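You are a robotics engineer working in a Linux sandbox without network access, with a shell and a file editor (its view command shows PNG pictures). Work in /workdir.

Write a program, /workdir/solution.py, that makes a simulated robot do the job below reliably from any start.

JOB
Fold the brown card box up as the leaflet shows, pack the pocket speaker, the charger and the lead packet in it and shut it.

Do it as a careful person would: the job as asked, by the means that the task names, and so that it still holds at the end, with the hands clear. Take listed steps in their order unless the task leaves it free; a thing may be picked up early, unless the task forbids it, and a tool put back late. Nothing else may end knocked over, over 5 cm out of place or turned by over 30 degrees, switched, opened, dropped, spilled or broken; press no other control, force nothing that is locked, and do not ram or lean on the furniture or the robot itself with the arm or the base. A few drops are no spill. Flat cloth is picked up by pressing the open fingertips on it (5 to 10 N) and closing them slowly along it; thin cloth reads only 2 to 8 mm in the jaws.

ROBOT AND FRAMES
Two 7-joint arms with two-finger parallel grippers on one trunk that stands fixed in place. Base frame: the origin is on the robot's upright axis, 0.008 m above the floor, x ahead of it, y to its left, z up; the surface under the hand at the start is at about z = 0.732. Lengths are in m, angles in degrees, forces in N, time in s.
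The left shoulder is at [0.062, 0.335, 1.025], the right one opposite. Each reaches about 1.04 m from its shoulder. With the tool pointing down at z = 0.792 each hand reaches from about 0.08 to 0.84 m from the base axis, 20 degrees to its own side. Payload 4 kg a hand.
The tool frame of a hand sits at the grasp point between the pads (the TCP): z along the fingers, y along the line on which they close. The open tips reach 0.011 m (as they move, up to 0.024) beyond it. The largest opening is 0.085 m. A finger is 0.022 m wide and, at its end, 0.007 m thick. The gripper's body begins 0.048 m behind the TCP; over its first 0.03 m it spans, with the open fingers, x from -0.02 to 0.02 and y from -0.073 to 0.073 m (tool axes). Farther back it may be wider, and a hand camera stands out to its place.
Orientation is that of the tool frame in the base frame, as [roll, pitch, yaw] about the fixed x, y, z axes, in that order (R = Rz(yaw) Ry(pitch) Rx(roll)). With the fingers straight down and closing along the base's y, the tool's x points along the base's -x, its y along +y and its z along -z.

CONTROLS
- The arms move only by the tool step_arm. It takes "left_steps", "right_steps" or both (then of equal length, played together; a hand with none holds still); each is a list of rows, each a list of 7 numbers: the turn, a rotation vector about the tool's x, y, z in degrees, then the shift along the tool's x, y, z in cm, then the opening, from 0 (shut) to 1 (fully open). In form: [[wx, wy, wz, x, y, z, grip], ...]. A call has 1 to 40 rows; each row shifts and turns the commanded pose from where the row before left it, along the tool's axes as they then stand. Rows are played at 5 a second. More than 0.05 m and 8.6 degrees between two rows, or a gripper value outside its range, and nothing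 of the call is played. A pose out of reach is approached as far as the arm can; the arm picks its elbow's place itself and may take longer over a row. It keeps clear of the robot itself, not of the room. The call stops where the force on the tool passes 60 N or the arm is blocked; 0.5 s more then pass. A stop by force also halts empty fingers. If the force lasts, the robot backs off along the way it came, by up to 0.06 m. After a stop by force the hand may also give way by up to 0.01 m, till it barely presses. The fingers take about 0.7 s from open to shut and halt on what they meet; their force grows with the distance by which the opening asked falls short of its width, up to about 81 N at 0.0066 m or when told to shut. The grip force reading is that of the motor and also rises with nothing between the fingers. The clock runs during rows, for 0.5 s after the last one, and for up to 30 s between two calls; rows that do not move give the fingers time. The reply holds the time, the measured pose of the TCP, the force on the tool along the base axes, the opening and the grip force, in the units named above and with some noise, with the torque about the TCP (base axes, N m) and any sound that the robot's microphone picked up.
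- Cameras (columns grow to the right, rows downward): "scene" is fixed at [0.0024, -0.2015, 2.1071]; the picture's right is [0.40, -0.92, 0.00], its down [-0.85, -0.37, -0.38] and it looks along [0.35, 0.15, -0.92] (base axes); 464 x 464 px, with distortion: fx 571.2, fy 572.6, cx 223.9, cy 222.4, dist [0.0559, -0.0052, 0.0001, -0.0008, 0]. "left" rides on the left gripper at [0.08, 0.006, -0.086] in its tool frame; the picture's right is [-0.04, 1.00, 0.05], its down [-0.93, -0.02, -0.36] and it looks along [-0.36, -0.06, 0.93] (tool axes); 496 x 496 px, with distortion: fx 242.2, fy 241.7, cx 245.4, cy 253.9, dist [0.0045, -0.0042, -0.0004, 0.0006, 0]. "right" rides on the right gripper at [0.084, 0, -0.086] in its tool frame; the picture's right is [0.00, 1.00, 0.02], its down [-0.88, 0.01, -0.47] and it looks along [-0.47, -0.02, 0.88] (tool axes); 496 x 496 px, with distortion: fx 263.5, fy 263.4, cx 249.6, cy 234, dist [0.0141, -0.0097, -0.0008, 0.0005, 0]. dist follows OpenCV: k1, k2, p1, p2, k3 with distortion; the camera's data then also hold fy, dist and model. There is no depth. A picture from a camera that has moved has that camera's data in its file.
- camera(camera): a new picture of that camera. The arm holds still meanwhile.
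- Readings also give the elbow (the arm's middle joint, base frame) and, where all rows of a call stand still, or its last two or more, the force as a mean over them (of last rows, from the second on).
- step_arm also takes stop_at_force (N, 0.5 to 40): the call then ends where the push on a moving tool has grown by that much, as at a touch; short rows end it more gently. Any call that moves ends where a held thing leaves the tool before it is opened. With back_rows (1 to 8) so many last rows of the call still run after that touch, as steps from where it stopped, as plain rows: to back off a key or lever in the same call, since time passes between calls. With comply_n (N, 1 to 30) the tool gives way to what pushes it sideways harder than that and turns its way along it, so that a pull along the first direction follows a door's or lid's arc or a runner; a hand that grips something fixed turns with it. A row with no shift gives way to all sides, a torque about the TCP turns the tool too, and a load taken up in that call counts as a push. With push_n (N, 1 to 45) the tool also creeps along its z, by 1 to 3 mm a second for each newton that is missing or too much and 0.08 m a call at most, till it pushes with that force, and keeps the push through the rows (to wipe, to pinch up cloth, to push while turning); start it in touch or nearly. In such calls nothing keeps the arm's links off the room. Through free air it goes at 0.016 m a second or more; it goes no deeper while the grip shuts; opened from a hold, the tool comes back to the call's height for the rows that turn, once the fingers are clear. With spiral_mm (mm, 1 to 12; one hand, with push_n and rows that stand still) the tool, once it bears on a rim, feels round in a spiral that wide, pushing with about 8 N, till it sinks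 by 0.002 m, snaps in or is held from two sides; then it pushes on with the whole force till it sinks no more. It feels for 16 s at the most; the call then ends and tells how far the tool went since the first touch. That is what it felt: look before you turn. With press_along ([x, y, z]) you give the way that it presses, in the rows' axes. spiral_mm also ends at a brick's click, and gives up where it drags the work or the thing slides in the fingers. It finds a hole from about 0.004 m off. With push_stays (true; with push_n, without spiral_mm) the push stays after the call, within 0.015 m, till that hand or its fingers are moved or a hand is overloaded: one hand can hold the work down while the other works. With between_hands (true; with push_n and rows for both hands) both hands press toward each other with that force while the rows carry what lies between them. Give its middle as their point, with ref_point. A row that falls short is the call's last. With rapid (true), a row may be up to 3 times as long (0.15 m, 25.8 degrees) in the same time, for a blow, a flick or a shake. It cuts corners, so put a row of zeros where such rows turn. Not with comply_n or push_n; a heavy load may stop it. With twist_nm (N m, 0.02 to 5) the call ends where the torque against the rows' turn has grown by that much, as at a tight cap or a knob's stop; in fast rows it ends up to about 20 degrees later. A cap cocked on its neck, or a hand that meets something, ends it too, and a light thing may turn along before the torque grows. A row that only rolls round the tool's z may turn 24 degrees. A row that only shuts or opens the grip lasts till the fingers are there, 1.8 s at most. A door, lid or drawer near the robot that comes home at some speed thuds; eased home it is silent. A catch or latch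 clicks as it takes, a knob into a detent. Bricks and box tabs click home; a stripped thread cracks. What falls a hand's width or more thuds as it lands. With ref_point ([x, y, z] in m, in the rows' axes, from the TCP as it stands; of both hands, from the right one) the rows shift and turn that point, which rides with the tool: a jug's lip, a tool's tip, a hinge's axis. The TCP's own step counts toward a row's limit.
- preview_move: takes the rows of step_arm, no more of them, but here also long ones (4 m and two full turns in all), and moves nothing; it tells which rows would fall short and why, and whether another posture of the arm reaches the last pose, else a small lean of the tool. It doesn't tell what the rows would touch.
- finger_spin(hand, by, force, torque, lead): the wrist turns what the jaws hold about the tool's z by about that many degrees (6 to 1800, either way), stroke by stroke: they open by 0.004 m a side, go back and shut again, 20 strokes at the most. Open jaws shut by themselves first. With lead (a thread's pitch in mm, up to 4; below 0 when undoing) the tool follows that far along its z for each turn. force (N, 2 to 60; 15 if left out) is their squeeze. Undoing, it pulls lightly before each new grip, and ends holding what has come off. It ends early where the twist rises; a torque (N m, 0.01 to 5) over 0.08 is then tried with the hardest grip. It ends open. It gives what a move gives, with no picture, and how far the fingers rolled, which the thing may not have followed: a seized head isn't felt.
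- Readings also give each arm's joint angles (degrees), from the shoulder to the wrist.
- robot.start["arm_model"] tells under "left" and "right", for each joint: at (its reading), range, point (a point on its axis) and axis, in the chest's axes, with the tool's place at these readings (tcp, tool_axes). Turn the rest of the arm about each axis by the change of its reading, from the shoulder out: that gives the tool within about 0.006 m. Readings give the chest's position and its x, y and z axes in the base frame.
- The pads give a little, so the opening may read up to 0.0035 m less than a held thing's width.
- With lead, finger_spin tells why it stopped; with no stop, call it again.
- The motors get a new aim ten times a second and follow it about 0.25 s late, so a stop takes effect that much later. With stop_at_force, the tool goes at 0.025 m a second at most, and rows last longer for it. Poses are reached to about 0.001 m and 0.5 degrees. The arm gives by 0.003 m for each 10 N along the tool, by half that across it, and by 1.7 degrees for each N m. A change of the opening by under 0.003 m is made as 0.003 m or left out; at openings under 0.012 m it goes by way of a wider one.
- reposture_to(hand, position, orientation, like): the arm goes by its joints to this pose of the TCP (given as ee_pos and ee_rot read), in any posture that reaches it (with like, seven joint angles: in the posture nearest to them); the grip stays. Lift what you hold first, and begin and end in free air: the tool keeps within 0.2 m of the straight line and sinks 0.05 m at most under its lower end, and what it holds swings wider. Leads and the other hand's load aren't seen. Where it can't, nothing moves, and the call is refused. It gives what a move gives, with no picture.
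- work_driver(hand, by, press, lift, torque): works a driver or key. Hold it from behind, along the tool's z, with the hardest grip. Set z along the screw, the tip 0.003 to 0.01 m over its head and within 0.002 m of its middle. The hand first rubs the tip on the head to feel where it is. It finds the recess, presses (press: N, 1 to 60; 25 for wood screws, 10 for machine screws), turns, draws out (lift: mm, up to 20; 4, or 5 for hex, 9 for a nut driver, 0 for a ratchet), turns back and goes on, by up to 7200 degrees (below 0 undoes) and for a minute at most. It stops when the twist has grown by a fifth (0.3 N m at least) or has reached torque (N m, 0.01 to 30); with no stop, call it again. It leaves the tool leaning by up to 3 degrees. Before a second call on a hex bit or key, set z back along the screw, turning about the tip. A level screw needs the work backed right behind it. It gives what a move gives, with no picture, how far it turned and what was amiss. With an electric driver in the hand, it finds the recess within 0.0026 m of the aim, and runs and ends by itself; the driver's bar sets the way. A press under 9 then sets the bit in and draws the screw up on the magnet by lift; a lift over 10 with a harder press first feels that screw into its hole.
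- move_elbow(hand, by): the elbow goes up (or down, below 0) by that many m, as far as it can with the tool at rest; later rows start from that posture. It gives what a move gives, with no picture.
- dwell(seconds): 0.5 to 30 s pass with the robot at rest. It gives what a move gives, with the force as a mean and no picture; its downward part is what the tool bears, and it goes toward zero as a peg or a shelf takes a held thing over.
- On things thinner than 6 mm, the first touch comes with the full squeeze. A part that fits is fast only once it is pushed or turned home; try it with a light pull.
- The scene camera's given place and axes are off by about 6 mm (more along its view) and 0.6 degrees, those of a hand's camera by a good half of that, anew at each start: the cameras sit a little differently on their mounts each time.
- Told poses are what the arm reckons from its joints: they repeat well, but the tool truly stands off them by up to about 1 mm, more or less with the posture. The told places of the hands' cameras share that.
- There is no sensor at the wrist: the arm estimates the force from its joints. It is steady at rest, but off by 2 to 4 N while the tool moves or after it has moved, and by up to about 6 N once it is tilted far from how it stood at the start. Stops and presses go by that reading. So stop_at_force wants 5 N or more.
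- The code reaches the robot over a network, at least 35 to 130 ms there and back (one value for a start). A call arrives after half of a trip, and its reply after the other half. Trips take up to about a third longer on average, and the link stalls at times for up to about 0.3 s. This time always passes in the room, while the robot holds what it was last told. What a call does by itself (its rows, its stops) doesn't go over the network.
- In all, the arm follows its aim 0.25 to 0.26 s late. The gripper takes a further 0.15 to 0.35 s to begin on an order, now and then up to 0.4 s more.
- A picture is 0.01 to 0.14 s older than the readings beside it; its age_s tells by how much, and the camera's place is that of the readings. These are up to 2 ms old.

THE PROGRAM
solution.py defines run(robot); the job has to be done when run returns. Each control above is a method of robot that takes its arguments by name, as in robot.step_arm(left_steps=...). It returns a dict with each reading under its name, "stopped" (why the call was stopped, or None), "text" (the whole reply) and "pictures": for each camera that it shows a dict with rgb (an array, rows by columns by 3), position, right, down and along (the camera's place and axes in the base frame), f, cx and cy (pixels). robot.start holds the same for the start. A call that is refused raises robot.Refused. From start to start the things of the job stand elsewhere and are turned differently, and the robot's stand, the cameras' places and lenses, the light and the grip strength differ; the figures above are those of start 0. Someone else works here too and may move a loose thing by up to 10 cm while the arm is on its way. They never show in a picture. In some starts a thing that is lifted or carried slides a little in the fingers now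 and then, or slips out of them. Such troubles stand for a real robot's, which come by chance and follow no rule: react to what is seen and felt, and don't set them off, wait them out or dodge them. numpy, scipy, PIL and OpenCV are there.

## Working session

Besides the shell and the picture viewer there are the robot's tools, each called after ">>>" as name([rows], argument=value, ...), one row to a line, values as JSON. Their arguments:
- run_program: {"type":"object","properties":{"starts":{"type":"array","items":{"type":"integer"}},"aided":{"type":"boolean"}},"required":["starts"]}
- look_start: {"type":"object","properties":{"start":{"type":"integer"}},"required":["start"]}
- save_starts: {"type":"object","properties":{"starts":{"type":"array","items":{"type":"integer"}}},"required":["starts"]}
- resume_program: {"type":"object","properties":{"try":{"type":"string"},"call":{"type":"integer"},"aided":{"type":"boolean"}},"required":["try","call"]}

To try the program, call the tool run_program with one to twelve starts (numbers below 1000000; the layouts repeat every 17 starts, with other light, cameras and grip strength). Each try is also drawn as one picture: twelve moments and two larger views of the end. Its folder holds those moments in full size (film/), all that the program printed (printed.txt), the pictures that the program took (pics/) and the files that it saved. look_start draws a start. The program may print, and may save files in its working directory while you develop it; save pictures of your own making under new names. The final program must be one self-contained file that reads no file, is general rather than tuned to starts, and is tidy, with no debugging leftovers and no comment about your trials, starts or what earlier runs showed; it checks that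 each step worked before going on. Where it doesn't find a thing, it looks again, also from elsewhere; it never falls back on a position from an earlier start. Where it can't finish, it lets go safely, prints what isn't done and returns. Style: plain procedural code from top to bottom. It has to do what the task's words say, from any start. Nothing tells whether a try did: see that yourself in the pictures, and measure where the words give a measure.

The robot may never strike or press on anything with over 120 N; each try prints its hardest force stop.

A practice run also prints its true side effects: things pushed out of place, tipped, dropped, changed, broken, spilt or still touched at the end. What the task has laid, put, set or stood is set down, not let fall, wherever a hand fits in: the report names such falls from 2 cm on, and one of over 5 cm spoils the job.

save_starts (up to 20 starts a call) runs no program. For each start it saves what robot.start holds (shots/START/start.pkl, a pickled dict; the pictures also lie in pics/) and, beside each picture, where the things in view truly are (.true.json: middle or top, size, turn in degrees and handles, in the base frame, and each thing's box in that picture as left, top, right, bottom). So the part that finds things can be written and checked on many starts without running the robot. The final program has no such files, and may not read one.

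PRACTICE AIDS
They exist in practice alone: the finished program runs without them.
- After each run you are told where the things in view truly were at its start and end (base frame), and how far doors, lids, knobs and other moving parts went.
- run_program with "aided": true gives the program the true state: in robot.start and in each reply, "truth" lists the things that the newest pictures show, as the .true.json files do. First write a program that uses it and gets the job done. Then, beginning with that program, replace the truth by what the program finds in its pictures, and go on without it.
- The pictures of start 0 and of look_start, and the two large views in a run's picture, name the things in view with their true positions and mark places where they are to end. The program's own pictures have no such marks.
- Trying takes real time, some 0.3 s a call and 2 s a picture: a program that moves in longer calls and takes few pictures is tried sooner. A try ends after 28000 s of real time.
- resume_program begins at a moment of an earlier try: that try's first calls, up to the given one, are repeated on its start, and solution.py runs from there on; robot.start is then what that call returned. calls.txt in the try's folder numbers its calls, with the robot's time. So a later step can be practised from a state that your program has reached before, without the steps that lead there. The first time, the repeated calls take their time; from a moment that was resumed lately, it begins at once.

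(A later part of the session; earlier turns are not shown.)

```bash
cd /workdir && cat src/70_fold.py
```

```text
# ---------------------------------------------------------------- bringing the blank round

def slide_blank(route):
    """Slide the flat blank along a route with the shut fingers of each hand in one of its notches."""
    def in_notch(hand, height, step=40):
        way = SIDE[hand] * facing
        point = (way * NOTCH[0], NOTCH[1])
        if room("edge", to_base((*point, 0))) < 15:
            height = max(height, -0.4)
        return spot((*point, height), pointing(90 + 90 * way), 0, step)

    def apart(hand):
        place, axes, width, step = in_notch(hand, 100)
        return vec(place[0], to_base((0, NOTCH[1], 0))[1] - 140 * SIDE[hand], place[2]), axes, width, step

    facing = -np.sign(sin((route[0][2] + route[-1][2]) / 2))
    glide({hand: [apart(hand), in_notch(hand, 60), in_notch(hand, 12, 20)] for hand in HANDS})
    check_place()
    move({hand: [in_notch(hand, -1.5, 4)] for hand in HANDS})
    for leg in np.array_split(route, len(route) // 12 + 1):
        if max(fingertips(hand)[2] for hand in HANDS) > CARD - 0.8:
            break
        paths = {hand: [] for hand in HANDS}
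        for pose in leg:
            set_box(*pose)
            for hand in HANDS:
                paths[hand].append(in_notch(hand, -1.5, 8))
        move(paths)
    glide({hand: [in_notch(hand, 60, 20), apart(hand)] for hand in HANDS})


def bring_blank():
    """Slide and turn the blank to where it is folded."""
    goal = plan_work_pose()
    for _ in range(12):
        inspect_box()
        if np.linalg.norm(box["at"][:2] - goal[:2]) < 15 and abs(wrap(box["yaw"] - goal[2])) < 6:
            return
        route = plan_route(goal)
        if clear_away(route):
            continue
        half_turns = np.floor(route[:, 2] / 180)
        if sin(route[0][2]) > sin(10):
            route = route[:np.argmax(half_turns != half_turns[0]) + 1]
        slide_blank(route)
    raise Trouble("the blank can't be brought round")


def prepare():
    """Measure the box and see that nothing lies where the fingers will come."""
    for _ in range(5):
        inspect_box()
        if not clear_away([box_pose()]):
            return
    raise Trouble("the things stay in the way")


# ---------------------------------------------------------------- sides and ears

def over_base(hand, x, z, step=40):
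    return spot((x, 0, z), pointing(outward(hand), 25, outward(hand)), 0, step)


def pin_base(hand, x, force):
    """Press the base down with the shut fingertips.

    On a slippery table the box goes along with them as the arm gives sideways.
    """
    check_place()
    move({hand: [over_base(hand, x, -7, 5)]})
    bear_down(hand, force)
    box["at"] = to_base(-deflection(hand) * (1, 1, 0))


def fold_side(hand):
    """Lift a side's edge, get under it and bend it well past upright, so that it stays up."""
    def pad(x, z, step=40, lean=0, turn=0):
        axes = pointing(outward(hand) + SIDE[hand] * turn, lean, outward(hand))
        return spot((SIDE[hand] * (86.5 + x + 4.5 * sin(turn)), 0, z), axes, 0, step, (-11, 0, 0))

    def on_edge(angle, push, lift):
        give = vec(-push * cos(angle) - lift * sin(angle), lift * cos(angle) - push * sin(angle)) / (1.15, 2.6)
        return pad(45 * cos(angle) + 1.5 * sin(angle) + give[0], 1.5 + 45 * sin(angle) - 1.5 * cos(angle) + give[1],
                   1.3, turn=20)

    def on_face(angle, radius=35, gap=1.5, step=8):
        return pad(radius * cos(angle) + gap * sin(angle), 1.5 + radius * sin(angle) - gap * cos(angle), step,
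                   np.clip((angle - 60) / 2, 0, 25))

    def lift_edge(push):
        move({hand: [pad(55, 8, 12, turn=20), pad(53.5, -1, 5, turn=20), on_edge(0, push, -2.5)]})
        x, _, z = fingertips(hand)
        slid_to = to_base((x - SIDE[hand] * 143.5, 0, 0)) if z < CARD - 1 else box["at"]
        move({hand: [on_edge(angle, push, 0) for angle in range(0, 41, 8)]})
        wait(1)
        lifted = abs(deflection(hand)[0]) > 2.3
        box["at"] = slid_to
        move({hand: [on_edge(40, 0, 0), pad(52, 26, 8, turn=20)]})
        return lifted

    prepare()
    glide({OTHER[hand]: [over_base(OTHER[hand], 0, z) for z in (75, 14)], hand: [pad(53.5, 75), pad(53.5, 8)]})
    pin_base(OTHER[hand], 0, 37)
    if box["folds"][hand + " side"] < 10 and not any(lift_edge(push) for push in (15, 19, 23)):
        expect({hand + " side": 0}, range(0, 91, 10))
        raise Trouble(f"the {hand} side's edge does not come up")
    expect({hand + " side": 75}, range(0, 91, 10))
    move({hand: [pad(49.5, 2, 12), on_face(3, 40, 0, 4), on_face(10, 35, 0, 4)]
          + [on_face(angle) for angle in (*range(20, 121, 10), 128, 134, 137)]})
    wait(7)
    glide({hand: [on_face(angle, 37, step=12) for angle in (120, 100, 80, 60)] + [pad(28.5, 75)]})
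    check_folds([hand + " side"], 60)


def fold_ears(hand):
    """Sweep the two ears of a raised side inward, well past square."""
    def on_ear(end, angle, z=16, gap=0, step=14):
        along, behind = vec(-way * sin(angle), end * cos(angle)), vec(way * cos(angle), end * sin(angle))
        finger = max(abs(behind) @ (11, 5), abs(behind) @ (8, 12))
        crease = vec(way * (91.5 if angle < 20 else 86.5), end * 53.2)
        return spot((*crease + (36 - 2 * end) * along + (1.5 + finger + gap) * behind, z), axes, 0, step)

    prepare()
    way, axes = SIDE[hand], pointing(outward(hand))
    gap = 45 * cos(box["folds"][hand + " side"] - 20) + 4
    glide({OTHER[hand]: [over_base(OTHER[hand], -way * 45, z) for z in (75, 14)],
           hand: [spot((way * 110, 0, 80), axes)]})
    pin_base(OTHER[hand], -way * 45, 28)
    ears = {hand + " front ear": -1, hand + " back ear": 1}
    for ear, end in ears.items():
        glide({hand: [on_ear(end, 0, 75, gap, 40), on_ear(end, 0, 16, gap, 25)]})
        expect({ear: 90}, range(0, 120, 15))
        move({hand: [on_ear(end, angle) for angle in (*range(0, 91, 15), 100, 115, 130, 145, 158)]})
        wait(6)
        glide({hand: [on_ear(end, 143, step=9), on_ear(end, 128, 30), on_ear(end, 113, 45),
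                      on_ear(end, 103, 75, step=20)]})
    check_folds(ears, 60)
    expect(dict.fromkeys(ears, 90))


# ---------------------------------------------------------------- front wall

def on_inner_wall(y, z, width, step=8):
    return spot((5, y, z), pointing(0), width, step)


def wall_arc(angles, over, width=1):
    """The outer fingertip's way at a height over the front wall's top, while that wall turns through some angles."""
    return [on_inner_wall(width / 2 - 55.5 - 45.3 * cos(angle), over + 45.3 * sin(angle), width) for angle in angles]


def raise_front_wall():
    """Lift the inner wall's edge with one finger, pinch it and carry it up till the front wall stands.

    The first stroke leaves the edge a little raised, so that the second meets it well above the fingertip.
    A push that the left hand doesn't feel has caught the table's edge, and is made again a little higher.
    """
    def outer(y, z, step=5, lean=5):
        return spot((0, y, z), pointing(0, lean, -90), OPEN, step, (0, OPEN / 2, 0))

    def push_edge():
        for start, z in ((-157, -1), (-154, -0.6), (-154, -0.2), (-154, 0.2), (-154, 0.6), (-154, 1)):
            move({RIGHT: [outer(start, 8)] + [outer(y, z) for y in (start, start, -150, -137, -137)]})
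            if deflection(RIGHT)[1] + deflection(LEFT)[1] < 9:
                return
            move({RIGHT: [outer(-163, z), outer(-163, z), outer(-163, 8)]})
        raise Trouble("the finger does not get to the inner wall's edge")

    glide({RIGHT: [outer(-163, 120, 40), outer(-163, 10, 40)]})
    expect({"inner wall": 20}, range(-45, 136, 15))
    rise = [outer(-129, 20), outer(-122, 28), outer(-114, 34)]
    push_edge()
    move({RIGHT: [outer(-134, 10, 1.5)] + rise})
    wait(2)
    move({RIGHT: [outer(-135, 38), outer(-166, 38, 10), outer(-166, 8, 10)]})
    push_edge()
    move({RIGHT: [outer(-134, 10)] + rise + [outer(-106, 36, lean=0)]})
    move({RIGHT: [on_inner_wall(-101, 34, 24, 5), on_inner_wall(-101, 27, 16, 3), on_inner_wall(-101, 27, 1)]})
    check_grip(RIGHT, 1, "inner wall")
    expect({"front wall": 50}, range(0, 100, 15))
    move({RIGHT: wall_arc((10, 20, 30, 45, 60, 75, 90, 94), 27)})
    wait(2)


def crease_wall_top():
    """Pinch the standing wall right down to its top and lay it out and back, so that the lower crease there breaks.

    Else the upper crease, only 6.6 mm from it, may take all the bending.
    """
    move({RIGHT: [on_inner_wall(-55, 72, 1), on_inner_wall(-80, 72, 44, 4)] + wall_arc([10], 26, 44)})
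    move({RIGHT: wall_arc((45, 60, 75, 90, 96), 3, 44)})
    move({RIGHT: [on_inner_wall(-51, 48, 0, 4)]})
    check_grip(RIGHT, 1, "inner wall")
    move({RIGHT: wall_arc((75, 60, 45, 30, 15, 0), 3, 0)})
    wait(5)
    move({RIGHT: wall_arc((15, 30, 45, 60, 75, 90, 94), 3, 0)})
    wait(4)
    glide({RIGHT: [on_inner_wall(-55, 48, 0), on_inner_wall(-75, 52, 48, 4), on_inner_wall(-85, 110, 48, 20)]})


def astride(y, z, width, lean=0, step=3, x=36, yaw=-90):
    """The right hand over the front wall, given by the tip of the finger that is inside the box."""
    return spot((x, y, z), pointing(90 + yaw, lean, yaw), width, step, (0, -width / 2, 0))


def roll_inner_wall():
    """Roll the inner wall over the ears with one finger, while the other sets the right side upright.

    That finger then swings round the corner to the front.
    """
    def rolling(y, z, lean, outer_x, yaw, step=8):
        return astride(y, z, OPEN, lean, step, outer_x - OPEN * cos(lean) * cos(yaw), yaw)

    wide = 99 + 45 * cos(box["folds"]["right side"])
    glide({RIGHT: [rolling(-130, 150, 25, wide, 15, 40), rolling(-130, 62, 25, wide, 15, 25)]})
    expect({"wall top": 45})
    move({RIGHT: [rolling(-85, 66, 27, wide, 15), rolling(-55, 70, 29, wide, 15), rolling(-55, 70, 29, 85, 15),
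                  rolling(-35, 68, 28, 85, 8), rolling(-15, 58, 20, 85, 0), rolling(-11, 45, 14, 85, 0)]})
    move({RIGHT: [astride(-24 + 11 * cos(yaw), 41, OPEN, 14, 8, x, yaw)
                  for x, yaw in ((22, -10), (28, -35), (32, -60), (36, -90))]})


def push_front_wall_up():
    """Set a front wall that has sprung out upright with one finger, and bring the other over its bent inner wall."""
    glide({RIGHT: [astride(-30, 130, OPEN, 28, 40), astride(-30, 70, OPEN, 28, 20)]})
    move({RIGHT: [astride(16, 82, OPEN, 28, 5), astride(-20, 62, 43, 28)]})


def fold_inner_wall_down():
    """Close the fingers astride the front wall, so that one backs it and the other folds the inner wall against it."""
    move({RIGHT: [astride(-25, 40, 36, 14, 1.6)] * 2})
    move({RIGHT: [astride(-29, 25, 31, 8)] + [astride(-32, 5, 27)] * 3})
    move({RIGHT: [astride(-41, 8, 17), astride(-50, 10, 6)] + [astride(-53, 10, 0)] * 5})
    check_grip(RIGHT, 3, "front wall")
    expect({"wall top": 60})


def on_wall_top(hand, x, z, step=30):
    return spot((x, -52, z), pointing(outward(hand), 20, outward(hand)), 0, step, (11, 0, 0))


def lock_tabs():
    """Press the front wall's top down and ease the right fingers till both tabs have clicked into the base.

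    Tabs that have come down beside their slots are freed by lifting off the top between two presses.
    """
    def on_top(z, step=30):
        return on_wall_top(LEFT, -70, z, step)

    glide({LEFT: [spot((-100, -30, 90), pointing(150, 20, 180)), on_top(70), on_top(56)]})
    for height, width in ((38, 10), (35, 9), (55, 9), (34, 9), (31, 10), (55, 9), (30, 9), (30, 10)):
        move({LEFT: [on_top(height, 3)] * 4, RIGHT: [astride(-53, 10, 0)]})
        move({RIGHT: [astride(-53 + width / 2, 10, width)] * 6})
        if box["clicks"] >= 2:
            break
    else:
        raise Trouble("the inner wall's tabs have not clicked")
    move({LEFT: [on_top(32, 3)] * 4, RIGHT: [astride(-46, 10, 14)]})
    bear_down(LEFT, 41)
    wait(7)


def lock_front_wall():
    """Fold the front wall up and its inner wall down over the ears, with the left hand holding the left side."""
    def on_side(x, z, width, step=40):
        return spot((x, 12, z), pointing(90, 15, 90), width, step)

    glide({LEFT: [on_side(-92, 110, 36), on_side(-92, 20, 36, 20)], RIGHT: [spot((60, -110, 150), pointing(0), OPEN)]})
    check_place()
    move({LEFT: [on_side(-86.5, 20, 12, 2), on_side(-86.5, 20, 0)]})
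    check_grip(LEFT, 1, "left side")
    if box["folds"]["front wall"] < 25:
        raise_front_wall()
        crease_wall_top()
    if box["folds"]["wall top"] < 50:
        roll_inner_wall()
    else:
        push_front_wall_up()
    fold_inner_wall_down()
    glide({LEFT: [on_side(-86.5, 20, 30)] * 4 + [on_side(-86.5, 75, 30, 20)]})
    lock_tabs()
    glide({LEFT: [shifted(tool_pose(LEFT), (0, 0, 12), 6)] * 3 + [shifted(tool_pose(LEFT), (-30, 0, 70))],
           RIGHT: [astride(-38, 10, 30, step=20)] * 3 + [astride(-38, 110, 30, step=25)]})


def check_walls():
    """Make sure that the front wall and the sides stand upright, as they do only while the tabs hold."""
    walls = dict.fromkeys(("front wall", "left side", "right side"), 90)
    expect({"wall top": 80, "inner wall": 100, **{panel: 90 for panel in PANELS if "ear" in panel}})
    expect(walls, range(30, 100, 15))
    check_folds(walls, 80)
    expect(walls)


def fold_front_wall():
    prepare()
    if box["folds"]["front wall"] < 70:
        box["clicks"] = 0
    if box["clicks"] < 2:
        lock_front_wall()
    check_walls()


# ---------------------------------------------------------------- back wall, wings and flap

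def against(point, normal, axes, gap=0, step=10):
    """A waypoint at which the shut fingertips touch a panel at a point of its middle plane, from along its normal."""
    corners = np.array([(i * x, j * y, z) for x, y, z in ((11, 4.5, 0), (11, 7, -3), (8, 13, -7))
                        for i in (1, -1) for j in (1, -1)]) @ axes.T
    depths = -corners @ normal
    contact = np.average(corners, axis=0, weights=np.exp((depths - depths.max()) / 2))
    return spot(point - contact + normal * (contact @ normal + depths.max() + CARD / 2 + gap), axes, 0, step)


def bending(crease, flat, radius, angle, axes, gap=0, step=10):
    """A waypoint behind a panel that is bent by an angle from the way it pointed flat toward the box's front."""
    flat, front = vec(*flat), vec(0, -1, 0)
    return against(vec(*crease) + radius * (flat * cos(angle) + front * sin(angle)),
                   flat * sin(angle) - front * cos(angle), axes, gap, step)


def on_tray(tilt, point, axes, width=0, step=15):
    """A waypoint that rides on the tray while it is lifted and tipped forward."""
    return spot(vec(0, -58, 1.4 * tilt) + rot("x", tilt) @ (point + vec(0, 58, 0)), rot("x", tilt) @ axes, width, step)


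def on_lid(back_wall, x, distance):
    """A point on the back wall and lid, lying in one plane, at a distance from the base."""
    return vec(x, 56.5 + distance * cos(back_wall), CARD / 2 + distance * sin(back_wall))


def lid_from_above(hand, x, width=0, z=128, step=30):
    return spot((x, 56.5, z), pointing(outward(hand), 22, outward(hand)), width, step)


def take_lid(hand, x):
    """Pinch the upright lid from above."""
    aside = spot((SIDE[hand] * 140, 30, 215), pointing(outward(hand) + 35 * SIDE[hand], 22, outward(hand)), 40)
    glide({hand: [aside, lid_from_above(hand, x, 40, 215)]})
    glide({hand: [lid_from_above(hand, x, 40, step=15)]})
    move({hand: [lid_from_above(hand, x)]})
    check_grip(hand, 1, "lid")


def on_front_wall(hand, z, width, y=-55):
    return spot((SIDE[hand] * 45, y, z), pointing(outward(hand), 15, outward(hand)), width)


def take_front_wall(hand):
    """Hold the locked front wall down, with a light pinch: a hard one squeezes the inner wall out of its slots."""
    aside = spot((SIDE[hand] * 120, -50, 130), pointing(outward(hand) + 20 * SIDE[hand], 25, outward(hand)), 36)
    glide({hand: [aside, on_front_wall(hand, 90, 40, -59), on_front_wall(hand, 18, 40, -59)]})
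    move({hand: [on_front_wall(hand, 18, 6.5, -59), on_front_wall(hand, 18, 6.5)]})
    check_grip(hand, 3, "front wall")
    move({hand: [on_front_wall(hand, 10, 6.5)]})


def leave_front_wall(hand):
    glide({hand: [on_front_wall(hand, 16, 36)] * 3 + [on_front_wall(hand, 100, 36)]})


def raise_back_wall():
    """Tip the tray so that the left hand can take the lid, fold the back wall up and hand the lid to the right hand."""
    def on_wall(tilt, width=0, z=14):
        return on_tray(tilt, vec(28, -53.2, z), pointing(0), width)

    def from_left(tilt, back_wall, x=-58, width=0, step=15):
        return on_tray(tilt, on_lid(back_wall, x, 88), rot("x", back_wall) @ pointing(90, 90, 180), width, step)

    start = box["folds"]["back wall"]
    tilt = np.clip((50 - start) / 2, 0, 20)
    glide({RIGHT: [on_wall(0, 36, 90), on_wall(0, 36)],
           LEFT: [spot((-170, 30, 170), pointing(90, 30, 180), 40), from_left(tilt, start, -150, 40, 40)]})
    check_place()
    move({RIGHT: [on_wall(0)]})
    check_grip(RIGHT, 3, "front wall")
    move({RIGHT: [on_wall(angle) for angle in np.linspace(0, tilt, 6)]}, holding=True)
    move({LEFT: [from_left(tilt, start, width=40), from_left(tilt, start)]})
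    check_grip(LEFT, 1, "lid")
    expect({"back wall": 88}, range(0, 80, 8))
    shares = np.linspace(0, 1, 13)
    move({RIGHT: [on_wall(tilt * (1 - share ** 2)) for share in shares],
          LEFT: [from_left(tilt * (1 - share ** 2), start + (90 - start) * share) for share in shares]}, holding=True)
    wait(3)
    glide({RIGHT: [on_wall(0, 34)] * 3 + [on_wall(0, 34, 84)]})
    take_lid(RIGHT, -8)
    glide({LEFT: [from_left(0, 90, width=30)] * 3 + [from_left(0, 90, -150, 30, 30)]})


def catch_lid():
    """Draw a lid that already stands off the table upright, and pinch it with the right hand."""
    def behind_flap(angle, gap=0, rise=0, step=12):
        return spot(on_lid(angle, 0, 184) + (0, 2 + gap, rise - 28), pointing(0), 50, step, (0, -25, 0))

    start = box["folds"]["back wall"]
    glide({RIGHT: [spot((80, 80, 220), pointing(0), 50), behind_flap(start, 20, 70, 40),
                   behind_flap(start, 20, 3, 20)]})
    take_front_wall(LEFT)
    expect({"back wall": 88}, range(0, 80, 8))
    move({RIGHT: [behind_flap(angle) for angle in np.linspace(start, 90, 9)]
          + [lid_from_above(RIGHT, -8, 14, step=4), lid_from_above(RIGHT, -8)]})
    check_grip(RIGHT, 1, "lid")
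    leave_front_wall(LEFT)


def fold_wing(hand):
    """Sweep a wing of the upright lid forward and nearly flat onto the lid."""
    def on_wing(angle, gap=0, step=10):
        return bending((way * 81.9, 56.5, 112), (way, 0, 0), 27, angle, axes, gap, step)

    way = SIDE[hand]
    axes = rot("x", 12) @ pointing(90, 35, 0) if hand == RIGHT else rot("z", 12) @ pointing(90, 65, 180)
    glide({hand: [spot((way * 165, 50, 112), axes), spot((way * 165, 95, 112), axes), on_wing(0, 14, 25)]})
    expect({hand + " wing": 90}, range(0, 120, 15))
    move({hand: [on_wing(angle) for angle in range(0, 169, 14)]})
    wait(6)
    glide({hand: [on_wing(140, 3), on_wing(110, 5), on_wing(80, 10), spot((way * 150, 20, 130), axes)]})
    search_fold(look(), hand + " wing", range(0, 120, 15))
    if box["folds"][hand + " wing"] < 50:
        raise Trouble(f"the {hand} wing is not folded")


def pass_lid():
    """Go hand over hand along the lid's top, till the left hand holds it near the right wing."""
    take_lid(LEFT, -52)
    for hand, start, end in ((RIGHT, -8, 54), (LEFT, -52, 10)):
        move({hand: [lid_from_above(hand, start, 14)] * 3 + [lid_from_above(hand, end, 14, step=15)] * 2
              + [lid_from_above(hand, end)]})
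        check_grip(hand, 1, "lid")
    glide({RIGHT: [lid_from_above(RIGHT, 54, 30)] * 3 + [lid_from_above(RIGHT, 160, 30, 150)]})


def fold_flap():
    """Pinch the flap and lay the lid back under it, with the right hand holding the front wall."""
    def on_flap(back_wall, lean, depth=10, width=0, step=12):
        return spot(on_lid(back_wall, -25, 148.2), pointing(180, lean, -90), width, step, (0, 0, depth))

    take_front_wall(RIGHT)
    move({LEFT: [lid_from_above(LEFT, 10, 7)] * 3 + [on_flap(90, 0, width=7)] * 2 + [on_flap(90, 0)]})
    check_grip(LEFT, 1, "flap")
    expect({"back wall": 28}, range(0, 80, 8))
    expect({"flap": 68}, range(0, 120, 10))
    move({LEFT: [on_flap(90 - 80 * share, 38 * share) for share in np.linspace(0, 1, 12)]}, holding=True)
    wait(5)
    move({LEFT: [on_flap(10 + 55 * share, 38 + 2 * share) for share in np.linspace(0, 1, 8)]}, holding=True)
    wait(3)
    glide({LEFT: [on_flap(55, 35), on_flap(55, 35, width=30), on_flap(55, 35, 70, 30, 25)]})
    leave_front_wall(RIGHT)


def fold_lid():
    """Fold the back wall up, then the lid's two wings and its flap."""
    prepare()
    if box["folds"]["flap"] < 50:
        if box["folds"]["left wing"] < 20:
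            raise_back_wall()
        else:
            catch_lid()
        fold_wing(LEFT)
        pass_lid()
        fold_wing(RIGHT)
        fold_flap()
    check_folds(["left wing", "right wing", "flap"], 50)
    expect({"left wing": 90, "right wing": 90, "flap": 68})


def seat_inner_wall():
    """Press the front wall's top down once more, since a hold on that wall may draw the inner wall up or free it."""
    if box["folds"]["front wall"] < 70:
        fold_front_wall()
    check_walls()
    glide({RIGHT: [on_wall_top(RIGHT, 40, 70), on_wall_top(RIGHT, 40, 56, 7)]})
    move({RIGHT: [on_wall_top(RIGHT, 40, 35, 3)]})
    bear_down(RIGHT, 36)
    wait(6)
    glide({RIGHT: [on_wall_top(RIGHT, 40, 56, 4), on_wall_top(RIGHT, 40, 100)]})


# ---------------------------------------------------------------- shutting

def over_lid(back_wall, lid, radius=85, gap=0, rise=0, step=12):
    """The open right hand over the lid's end, with its rear finger on the outside of the lid."""
    hinge, tilt = on_lid(back_wall, -25, 45.1) + (0, gap, rise), back_wall + lid - 90
    along = rot("x", tilt) @ vec(0, 2, radius) if tilt > 0 else rot("x", tilt) @ vec(0, 0, 103) + (0, 2, -16)
    return spot(hinge + along, pointing(0, np.clip(0.3 * tilt, 0, 18), -90), 70, step, (0, -35, 0))


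def over_crease(lid, flap, radius, step=4):
    """The right fingers astride the flap's crease, one tip on the lid and the other on the flap at a radius."""
    crease = vec(-25, 57.5 - 103.1 * sin(lid), 46.6 + 103.1 * cos(lid))
    lean = np.degrees(np.arcsin((1.5 + radius * sin(flap) - 1.5 * cos(flap)) / 38)) + lid - 90
    return spot(crease + rot("x", lid + flap) @ vec(0, 1.5, radius), pointing(0, lean, -90), 38, step, (0, 19, 0))


def behind_box(y, z, step=30):
    return spot((-25, y + 11, z), pointing(90, 40, 180), 0, step)


def swing_lid():
    """Draw the lid up and most of the way over, with the left hand pressing on a front corner."""
    def on_corner(z, step=40):
        return spot((-87, -47, z), pointing(180, 25, 180), 0, step)

    start, lid = box["folds"]["back wall"], box["folds"]["lid"]
    glide({LEFT: [on_corner(130), on_corner(58)],
           RIGHT: [spot((80, 80, 210), pointing(0), 70), over_lid(start, lid, 85, 20, 70, 40),
                   over_lid(start, lid, 85, 20, 3, 20)]})
    check_place()
    move({LEFT: [on_corner(35, 4)]})
    if fingertips(LEFT)[2] < 43:
        raise Trouble("the left hand has missed the corner")
    expect({"back wall": 90, "lid": 65}, range(0, 91, 10))
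    move({RIGHT: [over_lid(angle, lid, gap=-5 * (angle + lid < 55)) for angle in np.linspace(start, 90, 9)]
          + [over_lid(90, angle) for angle in np.linspace(lid, 65, 8)[1:]]})
    move({RIGHT: [spot((-25, -20, 84.5), pointing(0, -5, -90), 70, 4, (0, -35, 0))]
          + [over_crease(65, flap, 26, 3) for flap in (30, 30, 50, 70, 70)]})
    if opening(RIGHT) > 42:
        raise Trouble("the finger has met the flap's edge")
    check_place()


def tuck_flap():
    """Bend the flap in behind the front wall, with the left hand as a stop behind the box."""
    glide({LEFT: [shifted(tool_pose(LEFT), (-12, -5, 18), 8), spot((-150, 0, 80), pointing(135, 35, 180)),
                  shifted(behind_box(85, 40), (-90, 0, 0)), behind_box(72, 32)]})
    move({LEFT: [behind_box(56, 32, 4)]})
    move({RIGHT: [over_crease(65, 90, 26), over_crease(65, 114, 26), over_crease(65, 114, 26)]})
    move({RIGHT: [over_crease(69, 114, 24), over_crease(73, 110, 20), over_crease(77, 102, 15),
                  over_crease(80, 96, 11), over_crease(82, 92, 8)]})
    move({RIGHT: [spot((-25, -7, 57), pointing(0, 6, -90), 70, 2, (0, -35, 0))]})


def shut_box():
    """Swing the lid over, tuck its flap in and press it down."""
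    inspect_box()
    if box["folds"]["back wall"] + box["folds"]["lid"] < 160:
        swing_lid()
        tuck_flap()
    else:
        glide({LEFT: [behind_box(75, 130), behind_box(75, 32)], RIGHT: [over_lid(90, 70, rise=20, step=30)]})
    move({RIGHT: [over_lid(90, angle, 70, step=3) for angle in (85, 89, 92)]})
    wait(8)
    glide({RIGHT: [over_lid(90, 90, 70, rise=20, step=3)], LEFT: [behind_box(75, 36, 4)]})
    expect({"back wall": 88, "lid": 92}, range(0, 91, 10))
    wait(3)
    check_folds(["back wall", "lid"], 80)
```

>>> run_program(starts=[204,205,206,207,208,209,210,211,212,213,214,215])

```text
start 204: the program ran to its end; ended at 747 s after 384 calls; force stops 0; side effects: none; picture: runs/098_start204/film.png
truly, at the start (base frame, m): brown card box middle [0.373, 0.158, 0.734], turned -114.0 degrees; pocket speaker middle [0.613, 0.419, 0.742], turned 80.0 degrees; brown card box inside top [0.375, 0.158, 0.735], turned -114.0 degrees; charger middle [0.446, 0.357, 0.743], turned 79.0 degrees; lead packet middle [0.393, -0.126, 0.741], turned 163.0 degrees; brown card box right back ear middle [0.401, 0.027, 0.734], turned to 0.0 degrees (shut 90.0, open 0.0); brown card box right side middle [0.329, 0.058, 0.734], turned to 0.0 degrees (shut 90.0, open 0.0); brown card box right lid wing middle [0.476, 0.006, 0.734], turned to 0.0 degrees (shut 90.0, open 0.0); brown card box back wall middle [0.446, 0.126, 0.734], turned to -0.0 degrees (shut 90.0, open 0.0); brown card box right front ear middle [0.254, 0.091, 0.734], turned to -0.0 degrees (shut 90.0, open 0.0); brown card box lid middle [0.514, 0.097, 0.734], turned to -0.0 degrees (shut 90.0, open 0.0); brown card box front wall middle [0.3, 0.19, 0.734], turned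 to -0.0 degrees (shut 90.0, open 0.0); brown card box lid flap middle [0.577, 0.069, 0.734], turned to 0.0 degrees (shut 90.0, open 0.0); brown card box wall top middle [0.277, 0.2, 0.734], turned to -0.0 degrees (shut 90.0, open 0.0); brown card box inner wall middle [0.253, 0.211, 0.734], turned to -0.0 degrees (shut 90.0, open 0.0); brown card box left back ear middle [0.489, 0.227, 0.734], turned to 0.0 degrees (shut 90.0, open 0.0)
truly, at the end (base frame, m): brown card box middle [0.425, 0.261, 0.734], turned -99.0 degrees; brown card box left lid wing middle [0.442, 0.342, 0.765], turned to 88.6 degrees (shut 90.0, open 0.0); brown card box right lid wing middle [0.416, 0.181, 0.765], turned to 95.4 degrees (shut 90.0, open 0.0); brown card box left side middle [0.438, 0.347, 0.756], turned to 89.2 degrees (shut 90.0, open 0.0); brown card box right back ear middle [0.468, 0.193, 0.756], turned to 89.3 degrees (shut 90.0, open 0.0); brown card box right side middle [0.411, 0.176, 0.756], turned to 89.3 degrees (shut 90.0, open 0.0); brown card box lid middle [0.432, 0.26, 0.781], turned to 90.6 degrees (shut 90.0, open 0.0); brown card box wall top middle [0.372, 0.27, 0.779], turned to 90.5 degrees (shut 90.0, open 0.0); brown card box back wall middle [0.482, 0.252, 0.756], turned to 87.0 degrees (shut 90.0, open 0.0); brown card box lid flap middle [0.38, 0.268, 0.765], turned to 88.5 degrees (shut 90.0, open 0.0); brown card box inner wall middle [0.376, 0.269, 0.756], turned to 88.6 degrees (shut 90.0, open 0.0); brown card box front wall middle [0.369, 0.27, 0.756], turned to 89.3 degrees (shut 90.0, open 0.0); leaflet middle [0.657, -0.23, 0.865], turned -84.0 degrees
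truly, parts that move: brown card box right back ear turns from 90 (shut) to 0 (open) degrees: 0 at the start, -1.1 to 151.2 on the way, 89.3 at the end; brown card box right side turns from 90 (shut) to 0 (open) degrees: 0 at the start, 0 to 134.8 on the way, 89.3 at the end; brown card box right lid wing turns from 90 (shut) to 0 (open) degrees: 0 at the start, 0 to 162.8 on the way, 95.4 at the end; brown card box back wall turns from 90 (shut) to 0 (open) degrees: -0 at the start, -0.2 to 90.5 on the way, 87 at the end; brown card box right front ear turns from 90 (shut) to 0 (open) degrees: -0 at the start, -1.1 to 151.9 on the way, 89.6 at the end; brown card box lid turns from 90 (shut) to 0 (open) degrees: -0 at the start, -0.7 to 90.6 on the way, 90.6 at the end; brown card box front wall turns from 90 (shut) to 0 (open) degrees: -0 at the start, -0.2 to 90.7 on the way, 89.3 at the end; brown card box lid flap turns from 90 (shut) to 0 (open) degrees: 0 at the start, -2.1 to 117.6 on the way, 88.5 at the end
the arm stopped: stopped in row 4 (left hand): the held thing left the tool; the commanded pose is now the measured one; trying again
The box is folded, packed and shut.

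start 205: the program ran to its end; ended at 762 s after 419 calls; force stops 0; side effects: none; picture: runs/098_start205/film.png
truly, at the start (base frame, m): brown card box middle [0.501, -0.023, 0.75], turned -72.0 degrees; pocket speaker middle [0.687, 0.281, 0.759], turned -144.0 degrees; brown card box inside top [0.503, -0.022, 0.752], turned -72.0 degrees; charger middle [0.509, -0.279, 0.759], turned -149.0 degrees; lead packet middle [0.613, 0.22, 0.759], turned 75.0 degrees; brown card box right front ear middle [0.457, -0.152, 0.75], turned to -0.0 degrees (shut 90.0, open 0.0); brown card box left back ear middle [0.542, 0.105, 0.75], turned to 0.0 degrees (shut 90.0, open 0.0); brown card box right side middle [0.535, -0.127, 0.75], turned to 0.0 degrees (shut 90.0, open 0.0); brown card box wall top middle [0.401, -0.055, 0.75], turned to -0.0 degrees (shut 90.0, open 0.0); brown card box inner wall middle [0.377, -0.063, 0.75], turned to -0.0 degrees (shut 90.0, open 0.0); brown card box left side middle [0.467, 0.081, 0.75], turned to 0.0 degrees (shut 90.0, open 0.0); brown card box front wall middle [0.426, -0.047, 0.75], turned to -0.0 degrees (shut 90.0, open 0.0); brown card box left lid wing middle [0.619, 0.118, 0.75], turned to 0.0 degrees (shut 90.0, open 0.0); brown card box left front ear middle [0.39, 0.056, 0.75], turned to -0.0 degrees (shut 90.0, open 0.0); brown card box right back ear middle [0.609, -0.102, 0.75], turned to 0.0 degrees (shut 90.0, open 0.0); brown card box back wall middle [0.576, 0.001, 0.75], turned to -0.0 degrees (shut 90.0, open 0.0)
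truly, at the end (base frame, m): brown card box right lid wing middle [0.523, 0.01, 0.78], turned to 94.5 degrees (shut 90.0, open 0.0); brown card box left lid wing middle [0.509, 0.172, 0.78], turned to 91.3 degrees (shut 90.0, open 0.0); brown card box right side middle [0.519, 0.004, 0.773], turned to 89.8 degrees (shut 90.0, open 0.0); brown card box left side middle [0.505, 0.177, 0.773], turned to 89.8 degrees (shut 90.0, open 0.0); brown card box lid middle [0.519, 0.091, 0.797], turned to 91.5 degrees (shut 90.0, open 0.0); brown card box wall top middle [0.459, 0.086, 0.795], turned to 93.7 degrees (shut 90.0, open 0.0); brown card box back wall middle [0.57, 0.095, 0.773], turned to 87.2 degrees (shut 90.0, open 0.0); brown card box lid flap middle [0.467, 0.087, 0.78], turned to 87.8 degrees (shut 90.0, open 0.0); brown card box inner wall middle [0.463, 0.086, 0.773], turned to 85.4 degrees (shut 90.0, open 0.0); brown card box front wall middle [0.455, 0.086, 0.773], turned to 89.4 degrees (shut 90.0, open 0.0); leaflet middle [0.766, -0.371, 0.882], turned -87.0 degrees
truly, parts that move: brown card box right front ear turns from 90 (shut) to 0 (open) degrees: -0 at the start, -2 to 151 on the way, 89.6 at the end; brown card box left back ear turns from 90 (shut) to 0 (open) degrees: 0 at the start, -2.6 to 152.3 on the way, 89.4 at the end; brown card box right side turns from 90 (shut) to 0 (open) degrees: 0 at the start, 0 to 135.3 on the way, 89.8 at the end; brown card box wall top turns from 90 (shut) to 0 (open) degrees: -0 at the start, -0.7 to 97.9 on the way, 93.7 at the end; brown card box inner wall turns from 90 (shut) to 0 (open) degrees: -0 at the start, -11 to 109.1 on the way, 85.4 at the end; brown card box left side turns from 90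 (shut) to 0 (open) degrees: 0 at the start, 0 to 135.7 on the way, 89.8 at the end; brown card box front wall turns from 90 (shut) to 0 (open) degrees: -0 at the start, -0 to 90.9 on the way, 89.4 at the end; brown card box left lid wing turns from 90 (shut) to 0 (open) degrees: 0 at the start, -0.1 to 155.6 on the way, 91.3 at the end
The box is folded, packed and shut.

start 206: the program ran to its end; ended at 729 s after 400 calls; force stops 0; side effects: none; picture: runs/098_start206/film.png
truly, at the start (base frame, m): brown card box middle [0.522, -0.073, 0.739], turned -73.0 degrees; pocket speaker middle [0.576, -0.282, 0.747], turned 86.0 degrees; brown card box inside top [0.523, -0.072, 0.74], turned -73.0 degrees; charger middle [0.408, 0.163, 0.747], turned 19.0 degrees; lead packet middle [0.563, 0.164, 0.746], turned 63.0 degrees; brown card box right front ear middle [0.476, -0.201, 0.739], turned to -0.0 degrees (shut 90.0, open 0.0); brown card box right side middle [0.554, -0.177, 0.739], turned to 0.0 degrees (shut 90.0, open 0.0); brown card box left side middle [0.489, 0.031, 0.739], turned to 0.0 degrees (shut 90.0, open 0.0); brown card box front wall middle [0.446, -0.096, 0.739], turned to -0.0 degrees (shut 90.0, open 0.0); brown card box wall top middle [0.421, -0.104, 0.739], turned to -0.0 degrees (shut 90.0, open 0.0); brown card box left front ear middle [0.411, 0.007, 0.739], turned to -0.0 degrees (shut 90.0, open 0.0); brown card box inner wall middle [0.397, -0.111, 0.739], turned to 0.0 degrees (shut 90.0, open 0.0); brown card box right back ear middle [0.629, -0.154, 0.739], turned to 0.0 degrees (shut 90.0, open 0.0); brown card box left back ear middle [0.565, 0.054, 0.739], turned to 0.0 degrees (shut 90.0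, open 0.0); brown card box back wall middle [0.597, -0.049, 0.739], turned to -0.0 degrees (shut 90.0, open 0.0); leaflet middle [0.743, -0.426, 0.87], turned -95.0 degrees
truly, at the end (base frame, m): brown card box right lid wing middle [0.499, -0.041, 0.769], turned to 92.8 degrees (shut 90.0, open 0.0); brown card box left lid wing middle [0.489, 0.121, 0.769], turned to 92.3 degrees (shut 90.0, open 0.0); brown card box right side middle [0.495, -0.047, 0.761], turned to 89.6 degrees (shut 90.0, open 0.0); brown card box left side middle [0.484, 0.126, 0.761], turned to 91.5 degrees (shut 90.0, open 0.0); brown card box lid middle [0.497, 0.04, 0.785], turned to 91.4 degrees (shut 90.0, open 0.0); brown card box wall top middle [0.436, 0.037, 0.784], turned to 90.4 degrees (shut 90.0, open 0.0); brown card box back wall middle [0.547, 0.043, 0.761], turned to 87.1 degrees (shut 90.0, open 0.0); brown card box lid flap middle [0.444, 0.037, 0.768], turned to 87.9 degrees (shut 90.0, open 0.0); brown card box inner wall middle [0.44, 0.037, 0.761], turned to 88.7 degrees (shut 90.0, open 0.0); brown card box front wall middle [0.433, 0.036, 0.761], turned to 89.3 degrees (shut 90.0, open 0.0); leaflet middle [0.743, -0.426, 0.87], turned -95.0 degrees
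truly, parts that move: brown card box right front ear turns from 90 (shut) to 0 (open) degrees: -0 at the start, -1.6 to 153.2 on the way, 89.6 at the end; brown card box right side turns from 90 (shut) to 0 (open) degrees: 0 at the start, 0 to 135.1 on the way, 89.6 at the end; brown card box left side turns from 90 (shut) to 0 (open) degrees: 0 at the start, 0 to 135.6 on the way, 91.5 at the end; brown card box front wall turns from 90 (shut) to 0 (open) degrees: -0 at the start, -0 to 90.7 on the way, 89.3 at the end; brown card box wall top turns from 90 (shut) to 0 (open) degrees: -0 at the start, -0 to 96.1 on the way, 90.4 at the end; brown card box left front ear turns from 90 (shut) to 0 (open) degrees: -0 at the start, -2.5 to 155.8 on the way, 89.6 at the end; brown card box inner wall turns from 90 (shut) to 0 (open) degrees: 0 at the start, -7.9 to 107.3 on the way, 88.7 at the end; brown card box right back ear turns from 90 (shut) to 0 (open) degrees: 0 at the start, -1.6 to 154 on the way, 89.3 at the end
The box is folded, packed and shut.

start 207: the program ran to its end; ended at 741 s after 406 calls; force stops 0; side effects: none; picture: runs/098_start207/film.png
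truly, at the start (base frame, m): brown card box middle [0.368, 0.115, 0.743], turned -79.0 degrees; pocket speaker middle [0.352, 0.42, 0.752], turned 169.0 degrees; brown card box inside top [0.37, 0.115, 0.745], turned -79.0 degrees; charger middle [0.384, -0.169, 0.751], turned 139.0 degrees; lead packet middle [0.541, 0.297, 0.751], turned -149.0 degrees; brown card box right side middle [0.389, 0.008, 0.743], turned to 0.0 degrees (shut 90.0, open 0.0); brown card box right front ear middle [0.309, -0.008, 0.743], turned to -0.0 degrees (shut 90.0, open 0.0); brown card box right back ear middle [0.466, 0.023, 0.743], turned to 0.0 degrees (shut 90.0, open 0.0); brown card box front wall middle [0.29, 0.099, 0.743], turned to -0.0 degrees (shut 90.0, open 0.0); brown card box back wall middle [0.446, 0.13, 0.743], turned to -0.0 degrees (shut 90.0, open 0.0); brown card box wall top middle [0.265, 0.094, 0.743], turned to -0.0 degrees (shut 90.0, open 0.0); brown card box inner wall middle [0.24, 0.09, 0.743], turned to 0.0 degrees (shut 90.0, open 0.0); brown card box right lid wing middle [0.54, 0.049, 0.743], turned to 0.0 degrees (shut 90.0, open 0.0); brown card box lid middle [0.518, 0.144, 0.743], turned to -0.0 degrees (shut 90.0, open 0.0); brown card box left side middle [0.347, 0.222, 0.743], turned to 0.0 degrees (shut 90.0, open 0.0); brown card box left front ear middle [0.267, 0.206, 0.743], turned to -0.0 degrees (shut 90.0, open 0.0)
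truly, at the end (base frame, m): brown card box right lid wing middle [0.429, 0.14, 0.772], turned to 96.2 degrees (shut 90.0, open 0.0); brown card box left lid wing middle [0.417, 0.302, 0.771], turned to 91.7 degrees (shut 90.0, open 0.0); brown card box right side middle [0.425, 0.134, 0.766], turned to 89.3 degrees (shut 90.0, open 0.0); brown card box left back ear middle [0.467, 0.285, 0.766], turned to 89.3 degrees (shut 90.0, open 0.0); brown card box left side middle [0.412, 0.307, 0.766], turned to 89.3 degrees (shut 90.0, open 0.0); brown card box lid middle [0.425, 0.221, 0.788], turned to 93.6 degrees (shut 90.0, open 0.0); brown card box back wall middle [0.476, 0.224, 0.766], turned to 87.3 degrees (shut 90.0, open 0.0); brown card box wall top middle [0.365, 0.216, 0.789], turned to 90.6 degrees (shut 90.0, open 0.0); brown card box lid flap middle [0.373, 0.217, 0.769], turned to 85.9 degrees (shut 90.0, open 0.0); brown card box inner wall middle [0.369, 0.216, 0.766], turned to 88.5 degrees (shut 90.0, open 0.0); brown card box front wall middle [0.361, 0.216, 0.766], turned to 89.3 degrees (shut 90.0, open 0.0); leaflet middle [0.644, -0.281, 0.875], turned -89.0 degrees
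truly, parts that move: brown card box right side turns from 90 (shut) to 0 (open) degrees: 0 at the start, 0 to 134.6 on the way, 89.3 at the end; brown card box right front ear turns from 90 (shut) to 0 (open) degrees: -0 at the start, -0.8 to 153.5 on the way, 89.6 at the end; brown card box right back ear turns from 90 (shut) to 0 (open) degrees: 0 at the start, -0.8 to 151 on the way, 89.3 at the end; brown card box front wall turns from 90 (shut) to 0 (open) degrees: -0 at the start, -0 to 91 on the way, 89.3 at the end; brown card box back wall turns from 90 (shut) to 0 (open) degrees: -0 at the start, -0.3 to 90 on the way, 87.3 at the end; brown card box wall top turns from 90 (shut) to 0 (open) degrees: -0 at the start, -1.9 to 96 on the way, 90.6 at the end; brown card box inner wall turns from 90 (shut) to 0 (open) degrees: 0 at the start, -4.4 to 108.2 on the way, 88.5 at the end; brown card box right lid wing turns from 90 (shut) to 0 (open) degrees: 0 at the start, 0 to 165.7 on the way, 96.2 at the end
The box is folded, packed and shut.

start 208: the program ran to its end; ended at 754 s after 405 calls; force stops 0; side effects: none; picture: runs/098_start208/film.png
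truly, at the start (base frame, m): brown card box middle [0.455, -0.12, 0.75], turned -90.0 degrees; pocket speaker middle [0.477, -0.316, 0.759], turned 159.0 degrees; brown card box inside top [0.456, -0.12, 0.752], turned -90.0 degrees; charger middle [0.417, 0.074, 0.759], turned -78.0 degrees; lead packet middle [0.46, 0.143, 0.758], turned 138.0 degrees; leaflet middle [0.595, -0.553, 0.881], turned -100.0 degrees; brown card box left side middle [0.455, -0.011, 0.75], turned to 0.0 degrees (shut 90.0, open 0.0); brown card box left front ear middle [0.373, -0.011, 0.75], turned to -0.0 degrees (shut 90.0, open 0.0); brown card box left back ear middle [0.533, -0.011, 0.75], turned to 0.0 degrees (shut 90.0, open 0.0); brown card box right back ear middle [0.533, -0.229, 0.75], turned to 0.0 degrees (shut 90.0, open 0.0); brown card box right side middle [0.455, -0.229, 0.75], turned to 0.0 degrees (shut 90.0, open 0.0); brown card box right front ear middle [0.373, -0.229, 0.75], turned to -0.0 degrees (shut 90.0, open 0.0); brown card box right lid wing middle [0.61, -0.218, 0.75], turned to 0.0 degrees (shut 90.0, open 0.0); brown card box left lid wing middle [0.611, -0.022, 0.75], turned to 0.0 degrees (shut 90.0, open 0.0); brown card box front wall middle [0.375, -0.12, 0.75], turned to -0.0 degrees (shut 90.0, open 0.0); brown card box back wall middle [0.534, -0.12, 0.75], turned to -0.0 degrees (shut 90.0, open 0.0)
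truly, at the end (base frame, m): brown card box middle [0.483, -0.01, 0.75], turned -87.0 degrees; brown card box inside top [0.485, -0.01, 0.752], turned -87.0 degrees; brown card box right lid wing middle [0.493, -0.09, 0.778], turned to 92.9 degrees (shut 90.0, open 0.0); brown card box left lid wing middle [0.483, 0.072, 0.778], turned to 91.5 degrees (shut 90.0, open 0.0); brown card box right side middle [0.489, -0.096, 0.773], turned to 89.5 degrees (shut 90.0, open 0.0); brown card box left side middle [0.478, 0.077, 0.773], turned to 89.9 degrees (shut 90.0, open 0.0); brown card box lid middle [0.491, -0.009, 0.794], turned to 93.7 degrees (shut 90.0, open 0.0); brown card box back wall middle [0.541, -0.006, 0.773], turned to 87.3 degrees (shut 90.0, open 0.0); brown card box wall top middle [0.43, -0.013, 0.795], turned to 91.8 degrees (shut 90.0, open 0.0); brown card box lid flap middle [0.438, -0.012, 0.775], turned to 85.9 degrees (shut 90.0, open 0.0); brown card box inner wall middle [0.434, -0.013, 0.773], turned to 87.3 degrees (shut 90.0, open 0.0); brown card box front wall middle [0.427, -0.013, 0.773], turned to 89.3 degrees (shut 90.0, open 0.0)
truly, parts that move: brown card box left side turns from 90 (shut) to 0 (open) degrees: 0 at the start, 0 to 135.4 on the way, 89.9 at the end; brown card box left front ear turns from 90 (shut) to 0 (open) degrees: -0 at the start, -2.1 to 154.8 on the way, 89.6 at the end; brown card box left back ear turns from 90 (shut) to 0 (open) degrees: 0 at the start, -2.1 to 152.1 on the way, 89.4 at the end; brown card box right back ear turns from 90 (shut) to 0 (open) degrees: 0 at the start, -1.4 to 150.5 on the way, 89.4 at the end; brown card box right side turns from 90 (shut) to 0 (open) degrees: 0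 at the start, 0 to 134.9 on the way, 89.5 at the end; brown card box right front ear turns from 90 (shut) to 0 (open) degrees: -0 at the start, -1.4 to 153.5 on the way, 89.6 at the end; brown card box right lid wing turns from 90 (shut) to 0 (open) degrees: 0 at the start, 0 to 159.8 on the way, 92.9 at the end; brown card box left lid wing turns from 90 (shut) to 0 (open) degrees: 0 at the start, 0 to 156.5 on the way, 91.5 at the end
The box is folded, packed and shut.

start 209: the program ran to its end; ended at 767 s after 411 calls; force stops 0; side effects: none; picture: runs/098_start209/film.png
truly, at the start (base frame, m): brown card box middle [0.541, -0.096, 0.735], turned 100.0 degrees; pocket speaker middle [0.643, 0.076, 0.743], turned 144.0 degrees; brown card box inside top [0.54, -0.096, 0.736], turned 100.0 degrees; charger middle [0.464, 0.148, 0.743], turned -159.0 degrees; lead packet middle [0.326, -0.302, 0.743], turned -171.0 degrees; leaflet middle [0.539, -0.53, 0.866], turned -86.0 degrees; brown card box left back ear middle [0.483, -0.217, 0.735], turned to 0.0 degrees (shut 90.0, open 0.0); brown card box left side middle [0.56, -0.203, 0.735], turned to 0.0 degrees (shut 90.0, open 0.0); brown card box left lid wing middle [0.405, -0.219, 0.735], turned to 0.0 degrees (shut 90.0, open 0.0); brown card box left front ear middle [0.641, -0.189, 0.735], turned to -0.0 degrees (shut 90.0, open 0.0); brown card box right back ear middle [0.445, -0.002, 0.735], turned to 0.0 degrees (shut 90.0, open 0.0); brown card box right side middle [0.522, 0.012, 0.735], turned to 0.0 degrees (shut 90.0, open 0.0); brown card box right lid wing middle [0.371, -0.026, 0.735], turned to 0.0 degrees (shut 90.0, open 0.0); brown card box back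 wall middle [0.463, -0.109, 0.735], turned to -0.0 degrees (shut 90.0, open 0.0); brown card box right front ear middle [0.603, 0.026, 0.735], turned to -0.0 degrees (shut 90.0, open 0.0); brown card box lid middle [0.39, -0.122, 0.735], turned to -0.0 degrees (shut 90.0, open 0.0)
truly, at the end (base frame, m): brown card box inside top [0.465, 0.029, 0.736], turned -90.0 degrees; brown card box left lid wing middle [0.469, 0.109, 0.762], turned to 94.9 degrees (shut 90.0, open 0.0); brown card box right lid wing middle [0.469, -0.053, 0.762], turned to 92.2 degrees (shut 90.0, open 0.0); brown card box left side middle [0.464, 0.115, 0.758], turned to 89.6 degrees (shut 90.0, open 0.0); brown card box right side middle [0.464, -0.058, 0.758], turned to 89.7 degrees (shut 90.0, open 0.0); brown card box lid middle [0.471, 0.029, 0.778], turned to 94.9 degrees (shut 90.0, open 0.0); brown card box back wall middle [0.521, 0.029, 0.758], turned to 87.4 degrees (shut 90.0, open 0.0); brown card box wall top middle [0.41, 0.029, 0.78], turned to 93.4 degrees (shut 90.0, open 0.0); brown card box lid flap middle [0.418, 0.029, 0.758], turned to 84.7 degrees (shut 90.0, open 0.0); brown card box inner wall middle [0.414, 0.029, 0.757], turned to 85.7 degrees (shut 90.0, open 0.0); brown card box front wall middle [0.407, 0.029, 0.758], turned to 89.4 degrees (shut 90.0, open 0.0)
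truly, parts that move: brown card box left back ear turns from 90 (shut) to 0 (open) degrees: 0 at the start, -3.4 to 150.6 on the way, 89.4 at the end; brown card box left side turns from 90 (shut) to 0 (open) degrees: 0 at the start, 0 to 136.1 on the way, 89.6 at the end; brown card box left lid wing turns from 90 (shut) to 0 (open) degrees: 0 at the start, -0.6 to 161.8 on the way, 94.9 at the end; brown card box left front ear turns from 90 (shut) to 0 (open) degrees: -0 at the start, -3.5 to 153.2 on the way, 89.6 at the end; brown card box right back ear turns from 90 (shut) to 0 (open) degrees: 0 at the start, -2.6 to 153.7 on the way, 89.4 at the end; brown card box right side turns from 90 (shut) to 0 (open) degrees: 0 at the start, 0 to 135.7 on the way, 89.7 at the end; brown card box right lid wing turns from 90 (shut) to 0 (open) degrees: 0 at the start, 0 to 161.2 on the way, 92.2 at the end; brown card box back wall turns from 90 (shut) to 0 (open) degrees: -0 at the start, -0.3 to 90.5 on the way, 87.4 at the end
The box is folded, packed and shut.

start 210: the program ran to its end; ended at 744 s after 396 calls; force stops 0; side effects: none; picture: runs/098_start210/film.png
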